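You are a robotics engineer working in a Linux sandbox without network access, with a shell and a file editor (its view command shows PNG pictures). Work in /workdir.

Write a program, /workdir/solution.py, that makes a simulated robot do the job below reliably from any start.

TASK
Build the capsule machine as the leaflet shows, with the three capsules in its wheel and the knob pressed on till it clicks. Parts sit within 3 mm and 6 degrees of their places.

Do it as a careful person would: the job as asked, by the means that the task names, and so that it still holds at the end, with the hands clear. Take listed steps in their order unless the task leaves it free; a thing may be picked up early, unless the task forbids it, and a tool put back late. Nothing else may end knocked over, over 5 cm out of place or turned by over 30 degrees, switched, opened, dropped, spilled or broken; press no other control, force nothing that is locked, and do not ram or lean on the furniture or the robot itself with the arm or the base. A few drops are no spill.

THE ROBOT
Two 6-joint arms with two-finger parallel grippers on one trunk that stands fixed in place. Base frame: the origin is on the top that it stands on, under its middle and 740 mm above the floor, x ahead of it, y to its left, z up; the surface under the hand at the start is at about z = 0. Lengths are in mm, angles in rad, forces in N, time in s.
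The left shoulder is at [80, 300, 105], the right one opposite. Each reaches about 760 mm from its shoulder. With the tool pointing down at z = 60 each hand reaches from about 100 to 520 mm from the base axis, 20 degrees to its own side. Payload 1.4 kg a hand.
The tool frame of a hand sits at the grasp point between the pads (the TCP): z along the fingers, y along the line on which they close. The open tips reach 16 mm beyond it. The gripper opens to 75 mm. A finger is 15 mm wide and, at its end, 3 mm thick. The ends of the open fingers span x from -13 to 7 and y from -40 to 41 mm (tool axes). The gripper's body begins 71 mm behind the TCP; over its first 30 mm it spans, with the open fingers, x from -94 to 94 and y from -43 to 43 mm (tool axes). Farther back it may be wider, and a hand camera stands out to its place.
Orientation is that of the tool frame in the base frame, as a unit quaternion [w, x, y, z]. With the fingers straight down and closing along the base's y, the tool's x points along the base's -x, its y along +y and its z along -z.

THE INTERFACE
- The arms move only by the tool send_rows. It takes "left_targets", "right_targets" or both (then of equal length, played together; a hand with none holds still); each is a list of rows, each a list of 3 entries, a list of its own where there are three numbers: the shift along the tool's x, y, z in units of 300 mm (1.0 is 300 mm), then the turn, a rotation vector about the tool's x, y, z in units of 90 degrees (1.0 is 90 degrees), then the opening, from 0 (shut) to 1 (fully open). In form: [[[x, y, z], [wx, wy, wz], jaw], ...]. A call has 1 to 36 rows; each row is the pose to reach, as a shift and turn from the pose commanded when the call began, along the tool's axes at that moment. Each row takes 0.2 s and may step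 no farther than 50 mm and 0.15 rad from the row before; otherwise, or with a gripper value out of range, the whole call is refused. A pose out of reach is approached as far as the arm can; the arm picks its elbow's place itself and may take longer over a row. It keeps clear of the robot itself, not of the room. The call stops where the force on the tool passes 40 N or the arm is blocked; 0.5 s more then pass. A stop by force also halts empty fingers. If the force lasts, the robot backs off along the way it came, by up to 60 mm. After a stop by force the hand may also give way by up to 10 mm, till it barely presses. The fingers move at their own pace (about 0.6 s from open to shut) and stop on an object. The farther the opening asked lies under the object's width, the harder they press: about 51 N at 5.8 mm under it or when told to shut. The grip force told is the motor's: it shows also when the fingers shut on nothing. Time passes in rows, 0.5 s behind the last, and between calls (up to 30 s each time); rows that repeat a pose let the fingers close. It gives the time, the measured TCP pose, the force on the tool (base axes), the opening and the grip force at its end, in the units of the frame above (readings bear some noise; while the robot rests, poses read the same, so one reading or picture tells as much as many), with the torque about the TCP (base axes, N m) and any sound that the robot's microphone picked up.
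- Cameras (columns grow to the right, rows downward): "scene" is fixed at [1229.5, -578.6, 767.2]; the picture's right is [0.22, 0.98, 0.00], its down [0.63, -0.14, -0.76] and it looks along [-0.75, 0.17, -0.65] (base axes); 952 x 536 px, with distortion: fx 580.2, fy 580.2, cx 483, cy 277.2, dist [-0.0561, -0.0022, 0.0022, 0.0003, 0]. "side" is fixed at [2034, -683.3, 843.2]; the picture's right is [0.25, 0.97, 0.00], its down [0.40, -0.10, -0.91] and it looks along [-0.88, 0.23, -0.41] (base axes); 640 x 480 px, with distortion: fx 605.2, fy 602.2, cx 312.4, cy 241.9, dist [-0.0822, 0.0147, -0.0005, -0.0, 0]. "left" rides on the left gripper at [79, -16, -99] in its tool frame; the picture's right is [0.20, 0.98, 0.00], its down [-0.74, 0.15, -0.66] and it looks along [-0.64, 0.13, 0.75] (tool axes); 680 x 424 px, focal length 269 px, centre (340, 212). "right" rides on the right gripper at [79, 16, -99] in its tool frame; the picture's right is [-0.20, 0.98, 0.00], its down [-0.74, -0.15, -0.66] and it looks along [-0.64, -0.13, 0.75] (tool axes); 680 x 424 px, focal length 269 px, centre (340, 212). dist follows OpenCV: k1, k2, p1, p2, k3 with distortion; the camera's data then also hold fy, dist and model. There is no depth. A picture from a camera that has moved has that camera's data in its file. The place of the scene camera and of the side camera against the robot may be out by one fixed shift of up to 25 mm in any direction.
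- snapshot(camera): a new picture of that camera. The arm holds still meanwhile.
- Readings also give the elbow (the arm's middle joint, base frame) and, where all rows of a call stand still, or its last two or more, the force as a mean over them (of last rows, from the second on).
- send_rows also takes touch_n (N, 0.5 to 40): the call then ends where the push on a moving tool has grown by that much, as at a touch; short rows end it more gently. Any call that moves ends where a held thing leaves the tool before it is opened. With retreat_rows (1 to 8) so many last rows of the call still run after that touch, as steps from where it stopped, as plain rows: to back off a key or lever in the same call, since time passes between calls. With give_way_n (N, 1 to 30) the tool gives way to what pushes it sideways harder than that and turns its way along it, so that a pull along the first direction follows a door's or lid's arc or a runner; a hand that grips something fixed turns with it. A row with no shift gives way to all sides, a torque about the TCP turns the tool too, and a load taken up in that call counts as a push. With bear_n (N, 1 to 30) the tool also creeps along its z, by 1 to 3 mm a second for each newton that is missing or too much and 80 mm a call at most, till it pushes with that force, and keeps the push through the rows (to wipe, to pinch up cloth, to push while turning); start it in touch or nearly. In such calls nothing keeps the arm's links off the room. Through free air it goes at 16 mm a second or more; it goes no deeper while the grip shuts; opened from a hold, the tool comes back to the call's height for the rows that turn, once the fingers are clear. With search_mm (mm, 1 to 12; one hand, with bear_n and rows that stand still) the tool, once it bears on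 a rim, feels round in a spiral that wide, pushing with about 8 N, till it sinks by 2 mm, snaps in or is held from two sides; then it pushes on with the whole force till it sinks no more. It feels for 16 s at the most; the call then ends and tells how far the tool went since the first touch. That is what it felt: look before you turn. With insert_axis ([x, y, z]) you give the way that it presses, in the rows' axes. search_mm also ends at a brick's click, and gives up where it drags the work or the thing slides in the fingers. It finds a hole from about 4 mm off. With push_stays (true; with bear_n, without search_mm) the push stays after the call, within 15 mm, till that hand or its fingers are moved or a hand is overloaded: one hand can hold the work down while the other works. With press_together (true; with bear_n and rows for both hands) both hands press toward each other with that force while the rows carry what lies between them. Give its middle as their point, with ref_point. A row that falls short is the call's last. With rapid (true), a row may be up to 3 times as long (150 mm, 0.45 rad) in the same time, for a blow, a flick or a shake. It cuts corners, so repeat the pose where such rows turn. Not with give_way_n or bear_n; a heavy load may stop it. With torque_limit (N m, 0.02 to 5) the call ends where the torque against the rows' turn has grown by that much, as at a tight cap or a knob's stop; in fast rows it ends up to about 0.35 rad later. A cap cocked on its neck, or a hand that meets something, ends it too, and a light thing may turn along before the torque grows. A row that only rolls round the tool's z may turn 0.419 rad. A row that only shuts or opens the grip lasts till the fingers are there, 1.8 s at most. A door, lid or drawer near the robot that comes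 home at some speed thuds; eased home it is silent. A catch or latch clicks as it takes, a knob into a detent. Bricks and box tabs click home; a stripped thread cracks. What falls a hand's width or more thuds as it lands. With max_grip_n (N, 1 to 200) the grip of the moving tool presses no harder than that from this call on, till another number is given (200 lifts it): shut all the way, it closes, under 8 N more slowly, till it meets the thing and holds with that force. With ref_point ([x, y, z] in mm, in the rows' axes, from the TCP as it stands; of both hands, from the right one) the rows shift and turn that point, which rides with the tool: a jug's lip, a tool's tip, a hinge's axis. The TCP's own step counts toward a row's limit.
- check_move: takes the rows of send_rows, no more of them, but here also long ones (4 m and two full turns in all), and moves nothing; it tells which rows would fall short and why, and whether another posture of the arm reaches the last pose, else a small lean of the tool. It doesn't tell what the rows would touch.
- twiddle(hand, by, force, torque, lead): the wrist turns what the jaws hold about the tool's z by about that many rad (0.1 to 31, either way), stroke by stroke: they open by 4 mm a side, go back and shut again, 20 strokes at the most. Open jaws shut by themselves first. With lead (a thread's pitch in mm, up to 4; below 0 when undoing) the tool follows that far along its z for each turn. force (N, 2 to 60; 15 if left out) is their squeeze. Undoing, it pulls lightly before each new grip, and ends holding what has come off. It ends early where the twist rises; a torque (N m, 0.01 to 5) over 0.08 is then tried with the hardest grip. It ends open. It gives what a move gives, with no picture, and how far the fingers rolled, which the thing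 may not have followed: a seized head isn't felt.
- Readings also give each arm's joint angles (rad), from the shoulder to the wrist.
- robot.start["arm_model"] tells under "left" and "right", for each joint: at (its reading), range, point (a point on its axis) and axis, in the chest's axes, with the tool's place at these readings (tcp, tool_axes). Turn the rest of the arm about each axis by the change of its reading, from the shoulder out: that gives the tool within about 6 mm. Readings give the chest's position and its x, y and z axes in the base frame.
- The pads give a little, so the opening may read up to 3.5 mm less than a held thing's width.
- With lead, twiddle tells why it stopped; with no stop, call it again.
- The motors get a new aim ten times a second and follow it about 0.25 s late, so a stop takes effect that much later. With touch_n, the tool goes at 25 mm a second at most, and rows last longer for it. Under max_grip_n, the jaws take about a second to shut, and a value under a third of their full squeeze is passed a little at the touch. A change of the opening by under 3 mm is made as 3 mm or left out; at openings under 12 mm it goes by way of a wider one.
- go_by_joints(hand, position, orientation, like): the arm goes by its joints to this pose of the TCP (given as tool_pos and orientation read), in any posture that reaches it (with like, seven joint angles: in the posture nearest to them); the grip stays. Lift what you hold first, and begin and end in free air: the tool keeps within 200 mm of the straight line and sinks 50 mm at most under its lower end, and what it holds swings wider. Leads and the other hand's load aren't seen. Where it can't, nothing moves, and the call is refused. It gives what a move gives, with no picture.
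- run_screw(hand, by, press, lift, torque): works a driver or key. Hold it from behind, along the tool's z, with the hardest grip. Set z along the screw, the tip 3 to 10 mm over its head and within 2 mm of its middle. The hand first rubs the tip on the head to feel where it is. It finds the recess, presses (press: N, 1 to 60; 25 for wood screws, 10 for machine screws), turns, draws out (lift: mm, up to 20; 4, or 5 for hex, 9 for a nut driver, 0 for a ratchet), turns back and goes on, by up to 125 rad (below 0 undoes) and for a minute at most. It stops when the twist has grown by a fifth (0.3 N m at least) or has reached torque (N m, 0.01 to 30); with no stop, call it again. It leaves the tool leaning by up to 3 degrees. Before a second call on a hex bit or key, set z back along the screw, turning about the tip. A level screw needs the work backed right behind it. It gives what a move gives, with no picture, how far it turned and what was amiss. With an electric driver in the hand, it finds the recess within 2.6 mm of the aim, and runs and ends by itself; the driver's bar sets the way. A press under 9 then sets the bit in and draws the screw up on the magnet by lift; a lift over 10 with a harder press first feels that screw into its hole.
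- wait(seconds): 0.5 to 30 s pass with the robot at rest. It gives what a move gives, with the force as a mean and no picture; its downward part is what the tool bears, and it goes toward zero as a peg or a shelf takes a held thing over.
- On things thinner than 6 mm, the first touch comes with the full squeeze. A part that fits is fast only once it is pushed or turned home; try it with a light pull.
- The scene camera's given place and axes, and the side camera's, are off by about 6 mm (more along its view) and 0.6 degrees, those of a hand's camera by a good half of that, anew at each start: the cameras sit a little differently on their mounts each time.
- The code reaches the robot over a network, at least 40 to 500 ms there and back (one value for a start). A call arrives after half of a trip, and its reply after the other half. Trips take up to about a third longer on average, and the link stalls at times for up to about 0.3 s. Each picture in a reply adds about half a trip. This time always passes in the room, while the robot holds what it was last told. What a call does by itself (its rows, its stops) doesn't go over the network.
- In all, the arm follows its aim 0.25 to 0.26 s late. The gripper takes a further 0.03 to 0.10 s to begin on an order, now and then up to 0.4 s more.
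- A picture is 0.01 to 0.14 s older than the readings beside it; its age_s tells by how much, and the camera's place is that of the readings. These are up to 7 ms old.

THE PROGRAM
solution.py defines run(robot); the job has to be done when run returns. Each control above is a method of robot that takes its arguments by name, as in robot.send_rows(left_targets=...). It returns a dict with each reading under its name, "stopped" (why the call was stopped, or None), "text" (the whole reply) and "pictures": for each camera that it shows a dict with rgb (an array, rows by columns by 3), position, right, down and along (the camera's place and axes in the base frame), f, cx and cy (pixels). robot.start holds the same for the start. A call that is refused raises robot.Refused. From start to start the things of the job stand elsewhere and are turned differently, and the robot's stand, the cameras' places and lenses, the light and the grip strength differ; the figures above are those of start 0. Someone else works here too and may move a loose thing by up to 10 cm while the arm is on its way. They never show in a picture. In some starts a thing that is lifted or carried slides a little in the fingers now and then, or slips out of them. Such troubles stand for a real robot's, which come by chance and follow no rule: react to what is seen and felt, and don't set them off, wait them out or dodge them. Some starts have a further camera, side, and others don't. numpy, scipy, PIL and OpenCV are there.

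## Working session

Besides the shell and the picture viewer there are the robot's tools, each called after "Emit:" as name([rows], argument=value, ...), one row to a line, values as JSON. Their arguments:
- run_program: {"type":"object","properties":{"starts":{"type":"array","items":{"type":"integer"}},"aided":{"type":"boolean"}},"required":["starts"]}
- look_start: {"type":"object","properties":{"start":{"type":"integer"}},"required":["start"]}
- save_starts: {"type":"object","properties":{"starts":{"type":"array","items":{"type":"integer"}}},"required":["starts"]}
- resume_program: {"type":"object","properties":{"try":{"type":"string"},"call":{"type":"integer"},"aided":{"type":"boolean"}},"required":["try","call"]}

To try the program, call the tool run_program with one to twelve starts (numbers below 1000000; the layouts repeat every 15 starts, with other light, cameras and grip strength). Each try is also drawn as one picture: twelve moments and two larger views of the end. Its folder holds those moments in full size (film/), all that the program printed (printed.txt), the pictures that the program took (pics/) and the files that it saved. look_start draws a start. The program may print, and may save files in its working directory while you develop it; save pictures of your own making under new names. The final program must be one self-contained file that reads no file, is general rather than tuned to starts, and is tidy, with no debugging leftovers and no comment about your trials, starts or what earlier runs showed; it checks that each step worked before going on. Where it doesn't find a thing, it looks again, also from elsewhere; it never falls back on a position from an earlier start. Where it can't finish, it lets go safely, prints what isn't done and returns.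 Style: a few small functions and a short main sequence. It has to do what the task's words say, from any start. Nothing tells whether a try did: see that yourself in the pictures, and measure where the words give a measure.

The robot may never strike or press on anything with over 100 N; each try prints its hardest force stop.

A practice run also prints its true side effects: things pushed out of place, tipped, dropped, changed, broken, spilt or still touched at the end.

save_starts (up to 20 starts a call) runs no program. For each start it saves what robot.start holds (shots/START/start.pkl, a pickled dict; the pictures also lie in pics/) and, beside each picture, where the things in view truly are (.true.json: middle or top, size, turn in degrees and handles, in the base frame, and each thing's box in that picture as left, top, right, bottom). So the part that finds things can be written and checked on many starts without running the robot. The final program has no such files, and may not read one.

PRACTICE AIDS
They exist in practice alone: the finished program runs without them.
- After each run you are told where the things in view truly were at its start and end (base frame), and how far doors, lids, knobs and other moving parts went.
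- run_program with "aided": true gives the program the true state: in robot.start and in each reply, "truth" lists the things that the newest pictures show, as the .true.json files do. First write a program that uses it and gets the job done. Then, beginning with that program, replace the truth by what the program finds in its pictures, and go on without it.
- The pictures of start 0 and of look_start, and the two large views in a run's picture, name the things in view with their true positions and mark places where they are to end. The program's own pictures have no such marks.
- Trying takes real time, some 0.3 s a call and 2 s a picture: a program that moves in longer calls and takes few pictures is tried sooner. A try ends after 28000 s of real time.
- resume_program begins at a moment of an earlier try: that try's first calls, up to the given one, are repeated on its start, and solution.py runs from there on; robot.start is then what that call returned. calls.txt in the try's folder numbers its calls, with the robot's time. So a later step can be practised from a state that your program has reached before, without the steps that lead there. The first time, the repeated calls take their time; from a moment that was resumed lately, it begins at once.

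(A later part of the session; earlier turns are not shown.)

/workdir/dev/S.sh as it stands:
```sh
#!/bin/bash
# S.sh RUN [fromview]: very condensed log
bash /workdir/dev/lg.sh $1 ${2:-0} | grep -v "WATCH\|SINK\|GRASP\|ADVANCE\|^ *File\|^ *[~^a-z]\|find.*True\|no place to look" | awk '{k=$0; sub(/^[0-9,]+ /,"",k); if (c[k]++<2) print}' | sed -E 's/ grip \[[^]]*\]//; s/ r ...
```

```bash
cd /workdir && cat dev/src/g_plan.py dev/src/h_design.py dev/src/c_belief.py
```

```text
# ---------------------------------------------------------------- keeping clear

FAR = 40


def gaps(points, radii, things, far=FAR):
    """The gap between each ball and the nearest of the things, up to `far`."""
    gap, radii = np.full(len(points), far, np.float32), np.broadcast_to(radii, len(points))
    for shape, T in things:
        corners = carry(T, shape.bounds.corners)
        near = np.arange(len(points))
        for k in (2, 0, 1):
            off = np.abs(points[near, k] - corners[:, k].mean()) - radii[near]
            near = near[off < np.ptp(corners[:, k]) / 2 + far]
        local = carry(inv(T).astype(np.float32), points[near])
        gap[near] = np.minimum(gap[near], np.min([b.distance(local) for b in shape.blocks], 0) - radii[near])
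    return gap


def clearance(scene, arm, q, opening=None, skip=(), load=None, floor=0, far=FAR):
    """The least gap between the arm at these readings, with its load, and everything around it."""
    links = arm.links(q.reshape(-1, 6))
    centres, radii = arm.outline(links, opening, load)
    radii = radii + np.select([np.arange(len(radii)) < n for n in (LINKS, LINKS + len(PALM_BALLS))], [8, 3])
    upper = carry(inv(links[:, 1]), centres[:, LINKS:]) - 132 * Z
    upper[..., 2] = np.maximum(np.abs(upper[..., 2]) - 132, 0)
    least = np.minimum((norm(upper, axis=2) - radii[LINKS:]).min(1) - 40,
                       (centres[:, LINKS:, 2] - radii[LINKS:]).min(1) - floor)
    centres, radii = centres[:, 4:], radii[4:]
    points, sizes = centres.reshape(-1, 3).astype(np.float32), np.tile(radii, len(links)).astype(np.float32)
    feet = [(SHAPES['foot'], a.foot.local) for a in scene.arms.values()]
    gap = gaps(points, sizes, scene.obstacles(arm.held, *skip) + feet, far)
    gap = np.minimum(gap, (points - TABLE[:3, 3]) @ TABLE[:3, 1] + TABLE_HALF[1] - sizes)
    other = scene.other(arm)
    for posture in [] if other in skip else [other.q, *other.claims]:
        others, reach = other.outline(other.links(posture))
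        near = np.nonzero(((points > others.min(0) - 130) & (points < others.max(0) + 130)).all(1))[0]
        gap[near] = np.minimum(gap[near], (cdist(points[near], others[::2]) - reach[::2]).min(1) - sizes[near] - 15)
    return np.minimum(least, gap.reshape(len(links), -1).min(1)).reshape(q.shape[:-1])


def curve(start, bends, goal, count):
    """Points along cubic curves, one for each pair of control points."""
    t = np.linspace(0, 1, count)[:, None]
    return ((1 - t) ** 3 * start + 3 * t * (1 - t) ** 2 * bends[..., :1, :]
            + 3 * t ** 2 * (1 - t) * bends[..., 1:, :] + t ** 3 * goal)


def route(scene, arm, goal):
    """Joint angles along a way to the goal that stays clear of everything."""
    def gap(q):
        return clearance(scene, arm, q, load=arm.held, floor=scene.unseen_height(), far=32 + doubt)

    def shortfall(path):
        tips = chain(path)[..., 6, :3, 3]
        away = norm(tips - np.moveaxis(tips[:, [0, -1], None], 1, 0), axis=3)
        wanted = np.minimum((ends + away * np.where(ends < 0, 0.8, 0.4)).min(0), 30 + doubt)
        needed = np.minimum(ends - 2 + away * np.where(ends < 0, 0.4, 0.15), 10 + np.minimum(0.15 * away, doubt)).min(0)
        gaps_along = gap(path)
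        beyond = np.maximum(np.minimum(0.05, slack(path[:, [0, -1]]).min()) - slack(path), 0) * 300
        return np.maximum(wanted - gaps_along, 0) + beyond, np.maximum(needed - gaps_along, 0) + beyond

    def cost(bends):
        path = curve(arm.q, bends, goal, 26)
        tight, hit = shortfall(path)
        length = norm(np.diff(path, axis=1) * [1.5, 1.5, 1.2, 0.7, 0.6, 0.4], axis=2).sum(1)
        heights = chain(path)[..., 6, 2, 3]
        lofty = np.maximum(heights - np.linspace(heights[:, 0], heights[:, -1], 26, axis=1), 0).mean(1)
        return (tight.max(1) + 2 * tight.mean(1) + 5 * hit.max(1) + 4 * (length - norm(goal - arm.q))
                + lofty / (8 if arm.held else 30))

    doubt = scene.doubt(arm)
    ends = gap(np.array([arm.q, goal]))[:, None, None]
    straight = np.linspace(arm.q, goal, 4)[None, 1:3]
    for wide in (0.3, 0.6, 1):
        raised = straight - RANDOM.exponential(wide, (16, 2, 6)) * [0, 0.7, 0.5, 0.3, 0, 0]
        bends = straight if cost(straight)[0] < 4 else np.vstack([straight, raised])
        path = curve(arm.q, evolve(cost, bends, wide, int(6 + 14 * wide), 20, enough=9), goal, 80)
        if shortfall(path[None])[1].max() < 1:
            return path
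    raise Trouble(f'no clear way for the {arm.hand} arm')


def viewpoint(scene, arm, target, distance, rise, heading=None):
    """Joint angles at which the arm's camera sees the target from about this distance and elevation."""
    yaw, tip, roll, far, nod = RANDOM.uniform(-1, 1, (5, 6000))
    eyes = (about(Z, yaw * np.pi, target) @ about(Y, np.pi / 2 + rise + 0.6 * tip) @ about(Z, roll * np.pi)
            @ up(-distance * 1.8 ** far) @ about(X, 0.15 * nod - 0.3))
    q = arm.solve(eyes @ inv(arm.eye.local))
    cost = np.abs(far) + 0.7 * np.abs(tip) + 0.1 * norm(q - arm.q, axis=1) + 0.3 * np.abs(q[:, 4])
    if heading is not None:
        cost += 1 - np.cos(yaw * np.pi - heading)
    best = np.argsort(cost + 100 * (slack(q) < 0.1))[:min(300, (slack(q) >= 0.1).sum())]
    if len(best):
        doubt = scene.doubt(arm)
        gap = clearance(scene, arm, q[best], load=arm.held, floor=scene.unseen_height(), far=FAR + doubt) - doubt
        centres, radii = scene.other(arm).outline()
        sight = np.linspace(eyes[best, :3, 3], target, 12)[:-3].reshape(-1, 3)
        hidden = (cdist(sight, centres) < radii + 15).any(1).reshape(-1, len(best)).any(0)
        k = (cost[best] + hidden + (FAR - gap) / 25 + 100 * (gap < 20)).argmin()
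        if gap[k] >= 20:
            return q[best[k]]
    raise Trouble(f'no place to look from for the {arm.hand} arm')


# ---------------------------------------------------------------- grips

ALL_ROUND = np.arange(24) * 15 * DEG
Pinch = namedtuple('Pinch', 'xs zs pad yaws width opening force weight', defaults=[200, 0.3])
PINCHES = dict(
    cup=Pinch([0], [21], 8, QUARTERS[1::2], 54, 73, 25),
    ramp=Pinch([0], [20], 6, QUARTERS[1::2], 44, 64),
    deck=Pinch([0], [19], 6, ALL_ROUND, 23.4, 50, weight=1.7),
    wheel=Pinch([0], [104, 90], 0, ALL_ROUND, 15.8, 45, weight=0.6),
    capsule=Pinch([0], [14.5], 9, ALL_ROUND, 32, 56, 20),
    post=Pinch([0], [66, 54, 42], 0, QUARTERS, 22, 44),
    pane=Pinch([0, -20, 20, -40, 40], [66, 54, 42, 30], 0, QUARTERS[::2], 3, 22),
    lid=Pinch([0], [14], 8.5, ALL_ROUND, 31.6, 54, weight=1.9),
    knob=Pinch([0], [13], 8, ALL_ROUND, 38.4, 62))
Seat = namedtuple('Seat', 'kind frame place entry drops', defaults=[(0,)])
Plan = namedtuple('Plan', 'merit arm body grip seat goal')


def symmetries(kind):
    return about(Z, np.arange(0, 360, PERIOD.get(kind, 360) or 15) * DEG)


@functools.cache
def grips(kind):
    """Poses of the tool that can hold a thing, in the thing's frame, and their merits."""
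    pinch = PINCHES[kind]
    x, z, yaw, tilt = mesh(pinch.xs, pinch.zs, pinch.yaws, np.arange(-88, 89, 8) * DEG).T
    raised = 2 * np.abs(np.sin(2 * tilt)) * (kind == 'lid')
    tools = about(Z, yaw, np.c_[x, 0 * x, z + raised]) @ about(Y, np.pi - tilt) @ up(-pinch.pad)
    hand = hand_balls(pinch.opening, 1)
    points = carry(tools, hand[:, :3]).reshape(-1, 3)
    gap = gaps(points, np.tile(hand[:, 3] + 6 * (hand[:, 2] < -60), len(tools)), [(SHAPES[kind], np.eye(4))])
    free = gap.reshape(len(tools), -1).min(1) > 0
    return tools[free], (-3 * tilt ** 2 - 0.04 * (pinch.zs[0] - z) - 0.08 * np.abs(x))[free]


def stand_off(shape, T, grip):
    """How far the open hand must rise from a grip to be clear above a thing that lies at T."""
    return carry(T, shape.bounds.corners)[:, 2].max() - (T @ grip)[..., 2, 3] + 28


def ease(scene, arm, body, tools, rise, opening):
    """How freely the arm holds a thing at these poses of the tool and rises from them; -inf if it cannot."""
    flat = tools.reshape(-1, 4, 4)
    _, first, back = np.unique(flat.reshape(-1, 16).round(2) + 0.0, axis=0, return_index=True, return_inverse=True)
    heights = np.outer(np.broadcast_to(rise, tools.shape[:-2]).ravel()[first], [0, 0.4, 1])
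    q = arm.solve(up(heights) @ flat[first, None])
    room, gap = slack(q).min(1), np.zeros(len(q))
    if (room > 0.06).any():
        gap[room > 0.06] = clearance(scene, arm, q[room > 0.06], opening, [body, scene.other(arm)], floor=-10).min(1)
    merit = 40 * np.minimum(room, 0.25) + 1.2 * np.minimum(gap, 14) - 2 * np.abs(q[:, 0, 4]) - 2 * (arm.side < 0)
    merit -= 12 * np.maximum(0.95 - q[..., 2].min(1), 0) + 1.5 * np.maximum(8 - gap, 0)
    return np.where(gap > 2, merit, -np.inf)[back.ravel()].reshape(tools.shape[:-2])


def takes(scene, arm, body, T):
    """The merit of each grip for taking up a thing that lies at T."""
    tools, merit = grips(body.kind)
    return merit + ease(scene, arm, body, T @ tools, stand_off(body.shape, T, tools), PINCHES[body.kind].opening)


def puts(scene, arm, body, seat, tools):
    """For each grip: the merit of putting a thing on a seat, and the thing's pose there at which it is let go."""
    goals = seat.place @ up(np.array(seat.drops))[:, None] @ symmetries(body.kind)
    rise = np.maximum(seat.entry + 6 - np.array(seat.drops), 24)[:, None]
    merit = ease(scene, arm, body, seat.frame.world @ goals @ tools[:, None, None], rise, PINCHES[body.kind].width + 8)
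    merit = (merit - 0.25 * np.array(seat.drops)[:, None]).reshape(len(tools), -1)
    return merit.max(1), goals.reshape(-1, 4, 4)[merit.argmax(1)]


def best_plan(arm, body, seat, tools, take, put):
    k = (take + put[0]).argmax()
    return Plan(take[k] + put[0][k], arm, body, tools[k], seat, put[1][k])


def free_spots(scene, body):
    """Seats on which a thing can be put down for a while."""
    if body.kind == 'pane':
        slots = [pose((0, y, 10)) for y in SLOTS]
        return [Seat('pane', scene.rack, T, 9) for T in slots if all(
            norm((scene.rack.world @ T - p.world)[:3, 3]) > 20 for p in scene.all('pane'))]
    spots = carry(TABLE, mesh(np.arange(-430, 510, 25), np.arange(-120, 300 - body.shape.bounds.half[0], 25), [0]))
    spots = spots[norm(spots, axis=1) > 220]
    room = gaps(spots + 5 * Z, norm(body.shape.skin[:, :2], axis=1).max() + 8, scene.obstacles(body))
    cost = np.abs(norm(spots - [60, -300, 0], axis=1) - 400) + 0.15 * norm(spots - body.world[:3, 3], axis=1)
    cost, seats = np.where(room > 0, cost - 4 * room, np.inf), []
    while len(seats) < 24 and np.isfinite(cost.min()):
        seats.append(spots[cost.argmin()])
        cost[norm(spots - seats[-1], axis=1) < 70] = np.inf
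    yaws = [0] if len(PINCHES[body.kind].yaws) > 4 else np.arange(0, PERIOD.get(body.kind, 360), 30) * DEG
    return [Seat(body.kind, scene.table, about(Z, yaw, spot), 10) for spot in seats for yaw in yaws]


def plan_move(scene, bodies, seats):
    """The next move toward filling the seats: to the hardest of them, or to a spot for a new grip."""
    arms, tools = list(scene.arms.values()), grips(seats[0].kind)[0]
    onward = [(arm, seat, puts(scene, arm, bodies[0], seat, tools)) for arm in arms for seat in seats]
    holders = [arm for arm in arms if arm.held]
    if holders:
        starts = [(arm, arm.held, inv(arm.held.local)[None], np.full(1, 30)) for arm in holders]
        plans = [best_plan(arm, body, seat, grip, take, puts(scene, arm, body, seat, grip))
                 for arm, body, grip, take in starts for seat in seats]
    else:
        starts = [(arm, body, tools, takes(scene, arm, body, body.world)) for arm in arms for body in bodies]
        plans = [best_plan(arm, body, seat, tools, take, put)
                 for arm, body, _, take in starts for same, seat, put in onward if same is arm]
    each = [max((p for p in plans if p.seat is seat), key=lambda p: p.merit) for seat in seats]
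    direct = min(each, key=lambda p: (p.merit < 24, abs(p.merit - 24)))
    if direct.merit >= 24:
        return direct
    plans = [direct]
    arm, body, grip, take = max(starts, key=lambda start: start[3].max())
    for spot in free_spots(scene, body):
        if len(plans) > 6 and max(plan.merit for plan in plans) > 24:
            break
        first = best_plan(arm, body, spot, grip, take, puts(scene, arm, body, spot, grip))
        if first.merit > 0:
            again = {a: takes(scene, a, body, spot.frame.world @ spot.place) for a in arms}
            second = max((again[a] + put[0]).max() for a, _, put in onward)
            plans.append(first._replace(merit=min(first.merit, second - 10) + 0.1 * first.merit - 4))
    best = max(plans, key=lambda p: p.merit)
    if not np.isfinite(best.merit):
        body.found = body.parent is not None
        raise Trouble(f'no grip brings the {body.kind} to its place')
    return best


def awkward(scene, body, steps):
    """Whether a loose thing will be hard to take once the steps before its own are done."""
    earlier = itertools.takewhile(lambda seat: seat.kind != body.kind, itertools.chain(*steps))
    scene.foreseen = [(SHAPES[seat.kind], seat.frame.world @ seat.place) for seat in earlier]
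    merit = max(takes(scene, arm, body, body.world).max() for arm in scene.arms.values())
    scene.foreseen = []
    return merit < 12


def drags(scene, arm, body, things):
    """Clear ways along the table that bring a thing nearer to the arm, as motions, and their merits."""
    foot, spot = arm.foot.local[:3, 3] * [1, 1, 0], body.world[:3, 3] * [1, 1, 0]
    far, t = norm(spot - foot), np.linspace(0, 1, 14)
    ends = np.arange(430, min(far - 30, 610), 25)
    end, aside, bulge = mesh(ends, np.arange(-7, 8) * 0.06, np.arange(-2, 3) * 0.07).T[..., None]
    shifts = ((far - end) * t)[..., None] * unit(foot - spot)
    ways = about(Z, aside * t + bulge * np.sin(np.pi * t), foot) @ pose(shifts - foot)
    skin = carry(ways, carry(body.world, body.shape.skin))
    room = gaps(skin.reshape(-1, 3), 0, things).reshape(skin.shape[:3]).min(2)
    room = np.minimum(room, inside_table(carry(ways, spot[None])[..., 0, :]) - 35)
    merit = 0.4 * room[:, -1] - (0.1 * np.maximum(end - 480, 0) + 6 * np.abs(aside) + 20 * np.abs(bulge))[:, 0]
    clear = room[:, 1:].min(1) > 6
    return ways[clear], (merit + np.minimum(room.min(1), 15))[clear]


def plan_rake(scene, arm, wheel, body):
    """A grip on the wheel, and the poses through which one of its pockets draws a thing nearer."""
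    tools = inv(wheel.local)[None] if arm.held else grips('wheel')[0]
    take = np.zeros(1) if arm.held else takes(scene, arm, wheel, wheel.world) + 60 * tools[:, 2, 2]
    things, sole, plans = scene.obstacles(wheel, body), wheel.shape.skin[wheel.shape.skin[:, 2] == 0], []
    ways, worth = drags(scene, arm, body, things)
    covers = about(Z, ALL_ROUND, body.world[:3, 3] * [1, 1, 0]) @ pose((-POCKET, 0, 8 if body.kind == 'lid' else 11))
    for cover in covers if len(ways) else []:
        turned = cover @ symmetries('wheel')
        merit = take[:, None] + ease(scene, arm, wheel, turned @ tools[:, None], 30, 16)
        k, j = np.unravel_index(merit.argmax(), merit.shape)
        if np.isfinite(merit[k, j]):
            paths = ways @ turned[j]
            q = arm.solve(paths @ tools[k])
            room = gaps(carry(paths, sole).reshape(-1, 3), 0, things).reshape(len(paths), -1).min(1)
            score = np.where((room > 3) & (slack(q).min(1) > 0.05), worth + np.minimum(room, 12), -np.inf)
            for i in np.argsort(-score)[:min(20, np.isfinite(score).sum())]:
                gap = clearance(scene, arm, q[i], 16, [wheel, body, scene.other(arm)], floor=-10).min()
                if gap > 3:
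                    plans.append(Plan(merit[k, j] + score[i] + min(gap, 14), arm, wheel, tools[k], None, paths[i]))
    return max(plans, key=lambda plan: plan.merit, default=None)


# ---------------------------------------------------------------- the machine

def leaflet_steps(housing):
    """The seats of the parts, step by step."""
    def seat(kind, x, y, z, entry, yaw=0, drops=(0,)):
        return Seat(kind, housing, about(Z, yaw * DEG, (x, y, z)), entry, drops)

    sides = [(0, -PEG, 0), (PEG, 0, 90), (0, PEG, 0), (-PEG, 0, 90)]
    return [[seat('cup', 0, -107, TRAY_TOP, 7)],
            [seat('ramp', 0, -45, FLOOR_TOP, 9)],
            [seat('deck', 0, 0, WALL_TOP, PEG_TOP - WALL_TOP)],
            [seat('wheel', 0, 0, DECK_TOP, 20)],
            [seat('capsule', x * POCKET, y * POCKET, DECK_TOP, 21, 0, (20, 30, 40)) for x, y in ((0, 1), (-1, 0), (1, 0))],
            [seat('post', a * PEG, b * PEG, DECK_TOP, PEG_TOP - DECK_TOP) for a, b in CORNERS],
            [seat('pane', x, y, DECK_TOP, 84, yaw, (0, 14, 28)) for x, y, yaw in sides],
            [seat('lid', 0, 0, POST_TOP, 34)],
            [seat('knob', 0, 0, POST_TOP + 20, 15)]]


# ---------------------------------------------------------------- what is known, and how well

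class Belief:
    """The joint covariance of the errors of all frames."""

    def __init__(self):
        self.cov, self.frames = np.zeros((0, 0)), []

    def enrol(self, frame, size):
        n = len(self.cov)
        self.cov = np.pad(self.cov, (0, size))
        self.frames.append(frame)
        return slice(n, n + size)

    def doubt(self, a, b):
        """Covariance of the pose of b as seen from a, in the axes of b."""
        H = b.jacobian_from(a)
        return H @ self.cov @ H.T

    def observe(self, a, b, seen, information, pull):
        """Take in that b lies at `seen` from a; `pull` is the gradient that is left at that pose."""
        soften = inv(np.eye(6) + information @ np.diag(spread(0.25, 0.15) ** 2))
        information, pull, moved = soften @ information, soften @ pull, np.zeros(len(self.cov))
        for _ in range(2):
            H = b.jacobian_from(a)
            gain = self.cov @ H.T @ inv(np.eye(6) + information @ H @ self.cov @ H.T)
            step = gain @ (information @ (twist(inv(b.seen_from(a)) @ seen) + H @ moved) + pull) - moved
            for frame in self.frames:
                frame.correct(step[frame.slot])
            moved += step
        self.cov -= gain @ information @ (H @ self.cov)
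        self.cov = (self.cov + self.cov.T) / 2


class Frame:
    """An uncertain pose, relative to a parent frame or to the table."""

    def __init__(self, belief, parent=None, local=np.eye(4), sigma=np.zeros(6)):
        self.belief, self.slot = belief, belief.enrol(self, len(sigma))
        self.put(parent, local, sigma)

    def put(self, parent, local, sigma):
        self.parent, self.local = parent, local
        self.belief.cov[self.slot] = self.belief.cov[:, self.slot] = 0
        self.loosen(sigma)

    def loosen(self, sigma):
        self.belief.cov[self.slot, self.slot] += np.diag(sigma ** 2)

    def attach(self, parent):
        """Change the parent, keeping the pose and all that is known about it."""
        H, cov = self.jacobian_from(parent), self.belief.cov
        self.parent, self.local = parent, self.seen_from(parent)
        cov[self.slot] = H @ cov
        cov[:, self.slot] = cov @ H.T

    def correct(self, step):
        self.local = self.local @ untwist(step)

    @property
    def world(self):
        return self.parent.world @ self.local if self.parent else self.local

    def seen_from(self, other):
        return inv(other.world) @ self.world if other else self.world

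    def basis(self):
        return np.eye(6)

    def jacobian_from(self, other):
        J = np.zeros((6, len(self.belief.cov)))
        if self.parent:
            J = adjoint(inv(self.local)) @ self.parent.jacobian_from(None)
        J[:, self.slot] += self.basis()
        return J - adjoint(other.seen_from(self)) @ other.jacobian_from(None) if other else J


class Body(Frame):
    def __init__(self, belief, kind, shape=None):
        super().__init__(belief)
        self.kind, self.shape = kind, shape or SHAPES[kind]
        self.found, self.seat, self.fetches = False, None, 0
        self.free = np.array([1] * 3 + [kind != 'capsule'] * 2 + [kind not in ('capsule', 'knob')])

    @property
    def known(self):
        return self.found and getattr(self.parent, 'known', True)

    def turn(self, symmetry):
        """Go over to other axes in which the body looks the same."""
        A, cov = adjoint(inv(symmetry)), self.belief.cov
        self.local, cov[self.slot] = self.local @ symmetry, A @ cov[self.slot]
        cov[:, self.slot] = cov[:, self.slot] @ A.T

    def rest(self, T, shift, turn):
        """Take the body to stand on the table near T."""
        upright = about(Z, np.arctan2(T[1, 0], T[0, 0]), T[:3, 3] * [1, 1, 0])
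        self.put(None, upright, self.free * spread([shift, shift, 0], [0, 0, turn]))
        self.found = True
```

```bash
cd /workdir && cat dev/src/i_motion.py; cat dev/dbgfind.py dev/lib.py dev/ed.py; cat dev/T.sh
```

```text
# ---------------------------------------------------------------- moving and looking

PARK = dict(right=np.array([-0.8, -0.3, 1.0, 1.2, 0, 0]), left=np.array([0.2, -0.3, 1.3, 1.2, 0, 0]))


def between(A, B):
    """Poses along the straight line from A to B."""
    step = twist(inv(A) @ B)
    count = 2 + int(norm(step[:3]) / 3 + norm(step[3:]) / 0.03)
    return A @ untwist(np.outer(np.linspace(0, 1, count), step))


def reachable(path, margin):
    """The first stretch of a path, as far as the joints keep within their ranges."""
    return path[np.cumprod(slack(path) > margin) > 0]


def paced(commands, step):
    """Rows along a path of joint angles, at most `step` mm apart and slower at both ends."""
    moves = norm(np.diff(chain(commands)[:, 6, :3, 3], axis=0), axis=1)
    effort = np.r_[0, np.cumsum(np.maximum(moves / step, np.abs(np.diff(commands, axis=0)).sum(1) / 0.13) + 1e-9)]
    count = int(effort[-1]) + 1
    speeds = np.r_[0.5, np.ones(count), 0.6, 0.3, 0.1] if count > 5 else np.ones(count)
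    marks = np.cumsum(speeds) / speeds.sum() * effort[-1]
    return np.stack([np.interp(marks, effort, column) for column in commands.T], 1)


class Rig:
    """Drives the soft arms to where they truly should be, and takes the pictures."""

    def __init__(self, robot):
        self.robot, self.scene, self.clicks = robot, Scene(robot.start), 0
        for arm in self.scene.arms.values():
            self.anchor(arm)

    def call(self, tool, **arguments):
        try:
            reply = getattr(self.robot, tool)(**arguments)
        except self.robot.Refused as refusal:
            raise Trouble(f'{tool} was refused: {refusal}') from refusal
        for arm in self.scene.arms.values():
            arm.read(reply)
        self.clicks += len(re.findall('heard:.*(?:snap|click)', reply['text']))
        return reply

    def anchor(self, arm):
        """Command the pose that the arm is in, so that rows have a known origin."""
        q, s = arm.q + arm.sag, arm.side
        T = arm.home @ chain(q)[6]
        arm.command, arm.way = q, np.zeros(6)
        with contextlib.suppress(Trouble):
            self.call('go_by_joints', hand=arm.hand, position=T[:3, 3].tolist(),
                      orientation=np.roll(Rotation.from_matrix(T[:3, :3]).as_quat(), 1).tolist(),
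                      like=[float(a) for a in (s * q[0], q[1], 0, q[2], q[3], s * q[4] + np.pi / 2, s * q[5])])

    def play(self, arm, commands, step=30, **options):
        """Run through commanded joint angles."""
        commands = paced(np.vstack([arm.command, commands]), step)
        for part in np.array_split(commands, 1 + len(commands) // 25):
            moves = twist(inv(chain(arm.command)[6]) @ chain(part)[:, 6]) / np.repeat([300, np.pi / 2], 3)
            rows = [[move[:3].tolist(), move[3:].tolist(), arm.jaw / 75] for move in moves]
            reply = self.call('send_rows', **{arm.hand + '_targets': rows}, **options)
            arm.command = part[-1]
            if reply['stopped']:
                self.anchor(arm)
                raise Trouble(f'the {arm.hand} arm was stopped: {reply["stopped"]}')

    def follow(self, arm, path, step=30, free=True, push=0):
        """Bring the joints along a path, through free air or in touch with something."""
        if slack(path).min() < -0.02:
            raise Trouble(f'out of reach for the {arm.hand} arm')
        start = arm.q
        self.play(arm, arm.commands(path, push), step)
        short = norm(twist(inv(arm.tool.world) @ arm.links(path[-1])[6]) / spread(22, 7))
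        if free and (short > 1 or short > 0.15 and norm(arm.force) > 16):
            self.anchor(arm)
            raise Trouble(f'the {arm.hand} arm is held up')
        if free:
            arm.learn(start, path[-1])

    def lift_clear(self, arm):
        """Go straight up till the hand and its load are out from between other things."""
        heights = np.arange(0, 140, 5)
        column = reachable(arm.solve(up(heights) @ arm.tool.world), min(0.03, slack(arm.q) - 0.005))
        if len(column):
            gap = clearance(self.scene, arm, column, skip=[self.scene.other(arm)], load=arm.held)
            if gap[0] < 4 and gap.max() > gap[0] + 2:
                self.rise(arm, heights[(gap > min(12, gap.max() - 1)).argmax()] + 5)

    def travel(self, arm, q, insist=True):
        """Go to a posture by a clear way; the other arm makes room if it must."""
        arm.claims = []
        if np.abs(q - arm.q).max() > 0.02:
            self.lift_clear(arm)
            try:
                path = route(self.scene, arm, q)
            except Trouble:
                if not insist:
                    raise
                self.park(self.scene.other(arm))
                path = route(self.scene, arm, q)
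            self.follow(arm, path, 36)

    def approach(self, arm, T, height):
        """Go to a pose in the clear above T, at least this high if possible, and keep the space down to T free."""
        scene, other = self.scene, self.scene.other(arm)
        column = reachable(arm.solve(up(np.arange(0, height + 80, 4)) @ T), 0.03)
        if len(column) < 2:
            raise Trouble(f'out of reach for the {arm.hand} arm')
        gap = clearance(scene, arm, column, skip=[other], load=arm.held)
        clear = (gap > min(13, gap.max() - 2)) & (np.arange(len(column)) >= min(height / 4, len(column) - 1))
        ends = column[[0, clear.argmax() if clear.any() else -1]]
        other.claims = []
        if (clearance(scene, arm, ends, load=arm.held) < np.minimum(
                clearance(scene, arm, ends, skip=[other], load=arm.held), 12)).any():
            self.park(other)
        self.travel(arm, ends[1])
        arm.claims = list(ends)

    def glide(self, arm, T, step=12, free=True):
        self.follow(arm, arm.solve(between(arm.tool.world, T)), step, free)

    def settle(self, arm, T, tolerance=0.6):
        for _ in range(5):
            off = twist(inv(arm.tool.world) @ T)
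            if norm(off * [1, 1, 1, 50, 50, 50]) < tolerance:
                break
            self.glide(arm, T)

    def rise(self, arm, height):
        """Go straight up, as far as the arm can."""
        path = reachable(arm.solve(between(arm.tool.world, up(height) @ arm.tool.world)), min(0.03, slack(arm.q) - 0.005))
        if len(path) > 1:
            self.follow(arm, path, 10, free=False)

    def jaws(self, arm, opening, **options):
        """Work the fingers while the joints are at ease."""
        if arm.way.any():
            arm.way, arm.extra = np.zeros((2, 6))
            self.play(arm, arm.q + arm.sag)
        arm.jaw = opening
        self.play(arm, arm.command, **options)

    def look(self, camera, skip=()):
        """A new view, pinned down by the things in it."""
        scene = self.scene
        view = scene.new_view(camera, self.robot.snapshot(camera=camera)['pictures'][camera])
        if camera in scene.arms and not scene.arms[camera].held:
            scene.fit_fingers(view, scene.arms[camera])
        scene.settle_view(view, skip)
        return view

    def sees(self, camera, *bodies):
        """Fit things in a new view; tell whether the last of them shows."""
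        view = self.look(camera, bodies)
        return [self.scene.fit(view, body) for body in bodies][-1]

    def aim(self, arm, target, distance, rise, heading=None):
        """Bring an arm's camera to bear on a point; give its name, or the fixed camera's if it cannot be done."""
        self.lift_clear(arm)
        try:
            path = route(self.scene, arm, viewpoint(self.scene, arm, target, distance, rise * DEG, heading))
        except Trouble:
            return 'scene'
        arm.claims = []
        self.follow(arm, path, 36)
        return arm.hand

    def park(self, arm):
        self.travel(arm, PARK[arm.hand], insist=False)
import sys
exec(open('/workdir/dev/lib.py').read())
def dbg(sc,body,views):
    body.found=False;reach=np.clip(body.shape.bounds.half[0]/10,4,15);sigma=body.free*spread([reach,reach,1.5],[.4,.4,8])
    for T in sc.candidates(body,views):
        body.put(None,T,sigma);out=[]
        for v in sorted(views,key=lambda v:-sc.prominence(v,body))[:3]:
            ms=[]
            for A in T@LOOK_ALIKES.get(body.kind,up([0])): body.put(None,A,sigma);ms.append(sc.match(v,body))
            m=max(ms,key=lambda m:m.score);out.append('v%d%s p%.0f %.2f/%d'%(v.n,v.camera[0],sc.prominence(v,body),m.score,m.count))
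        print(' ',body.kind,T[:2,3].round(),*out)
if __name__=='__main__':
    sc=rebuilt(sys.argv[1],int(sys.argv[2]))
    for b in sc.all(sys.argv[3])[int(sys.argv[4]):]: b.found=False
    dbg(sc,sc.all(sys.argv[3])[int(sys.argv[4])],sc.views)
import glob,os,pickle,json,sys,time
os.environ.setdefault('OPENBLAS_NUM_THREADS','1')
for _f in sorted(glob.glob('/workdir/dev/src/*.py')): exec(compile(open(_f).read(),_f,'exec'))
sys.path.insert(0,'/workdir/dev')
from mont import mont
np.set_printoptions(precision=2,suppress=True,linewidth=170)
NAME={'machine housing':'housing','capsule ramp':'ramp','catch cup':'cup','deck plate':'deck','dosing wheel':'wheel','prize capsule':'capsule','grooved post':'post','window pane':'pane'}
def truthparts(tr):
    P=[]
    for t in tr:
        n=NAME.get(t['name'],t['name']);T=about(Z,t['yaw']*DEG,[*t['centre'][:2],t['foot_top_z'][0]])
        if n=='housing': T=T@pose((0,30,0))
        P.append([n,T])
    return P
def overlay(rgb,view,scene,sc=2,only=None):
    im=cv2.resize((255*(rgb[...,::-1]/255.)**.8).astype(np.uint8),None,fx=sc,fy=sc,interpolation=cv2.INTER_CUBIC)
    for i,b in enumerate(scene):
        if only is not None and i not in only: continue
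        try: p,_,_=view.outline([b],scene[:i]+scene[i+1:],1500)
        except ValueError: continue
        for x,y in (view.project(p)+.5)*sc-.5: cv2.circle(im,(int(round(x)),int(round(y))),1 if sc>=2 else 0,(255,0,255) if b[0].colour not in('purple','red') else (0,255,0),-1)
    return im
def load(s):
    st=pickle.load(open(f'/workdir/shots/{s}/start.pkl','rb'))
    tr=truthparts(json.load(open(f'/workdir/shots/{s}/pics/000_scene.true.json'))['things'])
    return st,tr
def errs(sc,tr):
    B=[b for b in sc.known() if b.kind in('housing','deck','wheel')]
    A=np.array([b.world[:2,3] for b in B]);Tt=np.array([[T for n,T in tr if n==b.kind][0][:2,3] for b in B])
    a,b=A-A.mean(0),Tt-Tt.mean(0);ang=np.arctan2((a[:,0]*b[:,1]-a[:,1]*b[:,0]).sum(),(a*b).sum())
    G=pose([*Tt.mean(0),0])@about(Z,ang)@pose([*-A.mean(0),0]);o={}
    for b in sc.known():
        c=[twist(inv(T)@G@b.world) for n,T in tr if n==b.kind]
        if c:
            e=min(c,key=lambda e:norm(e[:2]));p=PERIOD.get(b.kind,360)
            o[b]=(norm(e[:2]),(e[5]/DEG+p/2)%p-p/2 if p else 0)
    return o,G
def truescene(s):
    st,tr=load(s);sc=Scene(st);v=sc.new_view('scene',st['pictures']['scene'])
    used=[]
    for n,T in tr:
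        b=[b for b in sc.all(n) if not b.known][0];b.rest(T,.3,.3)
    for k in('deck','wheel','housing','ramp','cup')*2: sc.fit(v,sc.all(k)[0])
    return st,tr,sc,v
def fullscene(s):
    st,tr=load(s);sc=Scene(st);v=sc.new_view('scene',st['pictures']['scene'])
    for n,T in tr:
        if n!='pane': b=[b for b in sc.all(n) if not b.known][0];b.rest(T,.3,.3)
    P=[T for n,T in tr if n=='pane'];R=P[0].copy();R[:3,3]=np.mean([T[:3,3] for T in P],0)*[1,1,0];sc.rack.rest(R,.3,.3)
    for k in('deck','wheel','housing','ramp','cup')*2: sc.fit(v,sc.all(k)[0])
    for k in('lid','leaflet','knob'): sc.find(sc.all(k)[0],[v])
    if not sc.all('knob')[0].found: sc.all('knob')[0].rest(pose((330,60,0)),1,1)
    return st,tr,sc,v
LAYOUTS=[0,1,2,33,4,5,6,7,8,9,10,11,12,13,14]
exec(open('/workdir/dev/harness.py').read())
def loadview(run,n,fingers=True):
    d=_load(glob.glob('/workdir/runs/%s/v%03d.pkl'%(run,n))[0]);p=d['picture'];p['rgb']=cv2.imdecode(p['rgb'],-1)
    return d['scene'],d['camera'],p

def runtruth(run):
    return load(run.split('start')[1])[1]
def replay(run,upto=None):
    """Scene after the survey, with its views rebuilt."""
    sc=_load('/workdir/runs/%s/survey.pkl'%run)['scene']
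    frames=sc.spare[-len(glob.glob('/workdir/runs/%s/v*.pkl'%run)):];sc.spare=sc.spare[:-len(frames)];rgbs=[]
    for n,fr in enumerate(frames,1):
        s0,cam,p=loadview(run,n);v=s0.new_view(cam,p)
        if cam!='scene': s0.fit_fingers(v,s0.arms[cam])
        v.frame=fr;v.n=n;v.rgb=p['rgb'];sc.views.append(v)
    return sc
def known(sc,v): return [(b.shape,b.seen_from(v.frame)) for b in sc.known()]
def rebuilt(run,n,back=7):
    """State just before view n+1, with the last views rebuilt."""
    d=_load('/workdir/runs/%s/v%03d.pkl'%(run,n+1));sc=d['scene'];fr=d['frames'][-back:];sc.spare=sc.spare[:-len(d['frames'])]
    for k,f in enumerate(fr):
        m=n-len(fr)+1+k;s0,cam,p=loadview(run,m);v=s0.new_view(cam,p)
        if cam!='scene' and not s0.arms[cam].held: s0.fit_fingers(v,s0.arms[cam])
        v.frame,v.n,v.rgb=f,m,p['rgb'];sc.views.append(v)
    return sc
def sub(f,a,b,n=1):
    import glob
    f=glob.glob('/workdir/dev/src/%s_*.py'%f)[0] if len(f)==1 else f
    s=open(f).read();assert a in s,(f,a);open(f,'w').write(s.replace(a,b,n))
#!/bin/bash
# T.sh RUN [from] [n]: only the unusual
bash /workdir/dev/S.sh $1 ${2:-0} | grep -v "REL \|PLAN [a-z0-9]* R m[345][0-9].* H \|RAKEPLAN.* m[0-9]\|R arm was stopped\|Traceback\|END" | sed -E 's/stopped in row/row/; s/\(right hand\)//; s/; the commanded.*//; s/^<run_path>.//' | head -${3:-14}
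```

```bash
cd /workdir && ls runs | tr '\n' ' '; echo; grep -h "was stopped" runs/02[1-5]*/printed.txt | sed -E 's/[0-9.]+/N/g' | cut -c1-150 | sort | uniq -c | sort -rn | head; cat dev/harness.py | head -120
```

```text
002_start1 003_start9 004_start9 005_start9 006_start0 006_start1 006_start2 006_start4 007_start0 007_start1 007_start2 007_start4 007_start5 007_start6 007_start7 007_start8 009_start0 009_start1 009_start2 009_start33 009_start4 009_start5 009_start6 009_start7 010_start0 010_start6 010_start9 011_start0 012_start0 013_start0 014_start0 014_start6 014_start9 015_start6 016_start6 017_start6 018_start6 019_start6 020_start6 021_start0 021_start1 021_start13 021_start14 021_start4 021_start7 022_start30 022_start31 022_start34 022_start37 022_start42 022_start43 022_start44 023_start42 024_start43 025_start30 025_start31 025_start34 025_start37 025_start42 025_start43 025_start44 


# ======== dev harness
import pickle,time,os,sys,io,traceback,resource
np.set_printoptions(precision=2,suppress=True,linewidth=200)
_IDS={id(s):k for k,s in list(SHAPES.items())+list(enumerate(FINGERS))}
class _P(pickle.Pickler):
    def persistent_id(self,o):
        if isinstance(o,Shape): return ('shape',_IDS[id(o)])
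        if isinstance(o,View): return ('view',0)
        if isinstance(o,type) and o.__name__ in ('Scene','Belief','Frame','Body','Arm','Seat','Plan','Pinch'): return ('cls',o.__name__)
class _U(pickle.Unpickler):
    def persistent_load(self,p):
        return (SHAPES[p[1]] if isinstance(p[1],str) else FINGERS[p[1]]) if p[0]=='shape' else globals()[p[1]] if p[0]=='cls' else None
def _dump(name,sc,**k):
    with open(name,'wb') as f: _P(f).dump(dict(scene=sc,frames=[v.frame for v in sc.views],rng=RANDOM.bit_generator.state,**k))
def _load(name):
    d=_U(open(name,'rb')).load();sc=d['scene'];sc.spare+=d['frames'];sc.views=[];[b.__dict__.setdefault('free',np.array([1]*3+[b.kind!='capsule']*2+[b.kind not in('capsule','knob')])) for b in sc.bodies];sc.foreseen=[];[b.__dict__.setdefault('fetches',0) for b in sc.bodies];sc.__dict__.setdefault('levels',{c:[] for c in sc.cameras});RANDOM.bit_generator.state=d['rng'];return d
_S=dict(n=0,clock=0,calls=0,t0=time.process_time())
def log(*a): print('[%3d c%3d t%4.0f cpu%3.0f]'%(_S['n'],_S['calls'],_S['clock'],time.process_time()-_S['t0']),*a,file=open('log.txt','a'))
def _name(sc,b): return b.kind+(str(sc.all(b.kind).index(b)) if COUNTS.get(b.kind,1)>1 else '')
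def _v(t): return ' '.join('%.1f'%x for x in np.r_[t[:3],t[3:]/DEG])
def _wrap(owner,name):
    def deco(f):
        old=owner[name] if isinstance(owner,dict) else getattr(owner,name)
        def new(*a,**k): return f(old,*a,**k)
        if isinstance(owner,dict): owner[name]=new
        else: setattr(owner,name,new)
    return deco
_NAME={'machine housing':'housing','capsule ramp':'ramp','catch cup':'cup','deck plate':'deck','dosing wheel':'wheel','prize capsule':'capsule','grooved post':'post','window pane':'pane'}
def _true(p):
    tr=_S.pop('truth',None)
    if not tr or p.seat.frame is not p.rig.scene.housing: return ''
    P=[(_NAME.get(t['name'],t['name']),about(Z,t.get('yaw',0)*DEG,[*t['centre'][:2],t['foot_top_z'][0]])) for t in (tr['things'] if isinstance(tr,dict) else tr) if 'centre' in t]
    for n,T in P:
        if n=='housing': _S['H']=T@pose((0,30,0))
    c=[twist(inv(p.goal)@inv(_S['H'])@T) for n,T in P if n==p.body.kind and 'H' in _S]
    if not c: return ''
    e=min(c,key=lambda e:norm(e[:3]));per=PERIOD.get(p.body.kind,360) or 360
    return 'TRUE %.1f %.1f %.1f yaw %.1f'%(*e[:3],(e[5]/DEG+per/2)%per-per/2)
def _install():
    @_wrap(Rig,'call')
    def _(old,rig,tool,**k):
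        r=old(rig,tool,**k);_S['clock']=r['clock'];_S['calls']+=1;_S['reply']=r
        extra=[l for l in r['text'].split('\n') if not l.startswith(('left_','right_','chest ','clock','right joints allow','left joints allow','stops so far'))]
        if extra: log('   said',extra)
        if r.get('truth'): _S['truth']=r['truth']
        return r
    @_wrap(Scene,'new_view')
    def _(old,sc,cam,pic):
        _S['n']+=1;_S['calls']+=_S['n']>1
        ok,png=cv2.imencode('.png',pic['rgb'])
        _dump('v%03d.pkl'%_S['n'],sc,camera=cam,picture={**pic,'rgb':png})
        log('view',cam);v=old(sc,cam,pic);v.n=_S['n'];return v
    @_wrap(Scene,'fit')
    def _(old,sc,view,body,*a,**k):
        before=body.seen_from(view.frame);r=old(sc,view,body,*a,**k);m=_S['m']
        log('   fit v%d'%view.n,_name(sc,body),r,'q%.2f n%d s%.1f |'%(m.quality,m.count,getattr(m,'surprise',0)),_v(twist(inv(before)@body.seen_from(view.frame))));return r
    @_wrap(Match,'__init__')
    def _(old,m,*a,**k): old(m,*a,**k);_S['m']=m
    @_wrap(Scene,'fit_fingers')
    def _(old,sc,view,arm):
        b=arm.fingers[0].seen_from(arm.eye);old(sc,view,arm);m=_S['m'];log('   fingers q%.2f n%d |'%(m.quality,m.count),_v(twist(inv(b)@arm.fingers[0].seen_from(arm.eye))))
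    @_wrap(Scene,'find')
    def _(old,sc,body,views):
        r=old(sc,body,views);log('find',_name(sc,body),r,_v(twist(body.world)) if r else '');return r
    @_wrap(Rig,'follow')
    def _(old,rig,arm,path,*a,**k):
        t=old(rig,arm,path,*a,**k);A,B=arm.links(path[-1])[6],arm.tool.world
        log('   move',arm.hand[0],'%.0f'%norm(arm.links(path[0])[6][:3,3]-A[:3,3]),'to',A[:3,3].round(),'miss',(B-A)[:3,3].round(1),((arm.q-path[-1])/DEG).round(1),'F',np.round(_S['reply'][arm.hand+'_ft_force']),'open',arm.opening);return t
    @_wrap(Rig,'play')
    def _(old,rig,arm,commands,*a,**k):
        q0,c0=arm.q,arm.command
        try: return old(rig,arm,commands,*a,**k)
        finally: open('plays.txt','a').write(' '.join('%.3f'%x for x in np.r_[_S['calls'],arm.side,bool(arm.held),np.r_[q0,c0,arm.q,arm.command]/DEG])+'\n')
    @_wrap(Trouble,'__init__')
    def _(old,t,*a): old(t,*a);log('TROUBLE',*a)
    @_wrap(globals(),'plan_move')
    def _(old,sc,bodies,seats):
        p=old(sc,bodies,seats);log('PLAN',_name(sc,p.body),p.arm.hand,'merit %.0f'%p.merit,'tilt %.0f'%(np.arccos(-p.grip[2,2])/DEG),'grip',p.grip[:3,3].round(),'to',getattr(p.seat.frame,'kind','table'),_v(twist(p.goal)));return p
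    @_wrap(globals(),'advance')
    def _(old,rig,steps):
        _dump('c%03d.pkl'%_S['calls'],rig.scene,S={k:_S[k] for k in('n','calls','clock')});log('ADVANCE',empty_seats(rig.scene,steps)[0].kind);return old(rig,steps)
    @_wrap(globals(),'plan_rake')
    def _(old,sc,arm,w,c):
        p=old(sc,arm,w,c);R=lambda T:norm(T[:2,3]-[60,-300]);log('RAKEPLAN',_name(sc,c),'r %.0f'%R(c.world),p and 'merit %.0f tilt %.0f z %.0f from %s to %s r %.0f'%(p.merit,np.arccos(-p.grip[2,2])/DEG,p.grip[2,3],p.goal[0][:2,3].round(),p.goal[-1][:2,3].round(),R(p.goal[-1]@inv(p.goal[0])@c.world)));return p
    @_wrap(globals(),'grasp')
    def _(old,rig,arm,body,grip):
        a=twist(inv(grip)@arm.tool.seen_from(body));old(rig,arm,body,grip);log('GRASP off',_v(a),'->',_v(twist(inv(grip)@inv(body.local))),'open',arm.opening,_S['reply'][arm.hand+'_finger_force'])
    for nm in ('watch','sink','release','press'):
        @_wrap(Placing,nm)
        def _(old,p,*a,nm=nm):
            try: return old(p,*a)
            finally: log(' '+nm.upper(),p.body.kind,_v(p.offset()),'| m%.0f'%p.mouth,_true(p) if nm!='sink' else '')
    @_wrap(Rig,'look')
    def _(old,rig,*a,**k):
        R=rig.robot
        class W:
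            def snapshot(s,**kk):
                r=R.snapshot(**kk)
                if r.get('truth'): _S['truth']=r['truth']
                return r
        rig.robot=W()
        try: return old(rig,*a,**k)
        finally: rig.robot=R
    'Fake' in globals() or exec(open('/workdir/dev/hooks.py').read(),globals())
_run=run
def run(robot):
    _install()
    try: globals().get('dev_run',_run)(robot)
    except Exception: log(traceback.format_exc())
    log('END rss',resource.getrusage(resource.RUSAGE_SELF).ru_maxrss//1024)
def _resume(robot,name):
    d=_load('/workdir/runs/%s.pkl'%name);_S.update(d.get('S',{}));rig=Rig.__new__(Rig);rig.robot,rig.scene,rig.clicks=robot,d['scene'],0;_S['reply']=robot.start
    for b in rig.scene.bodies:
        if b.kind in SHAPES: b.shape=SHAPES[b.kind]
    for a in rig.scene.arms.values(): a.__dict__.setdefault('extra',np.zeros(6))
    steps=leaflet_steps(rig.scene.housing)
    for b in rig.scene.bodies:
        if b.seat: b.seat=min([s for st in steps for s in st if s.kind==b.kind],key=lambda s:norm(s.place[:2,3]-b.seat.place[:2,3]))
```

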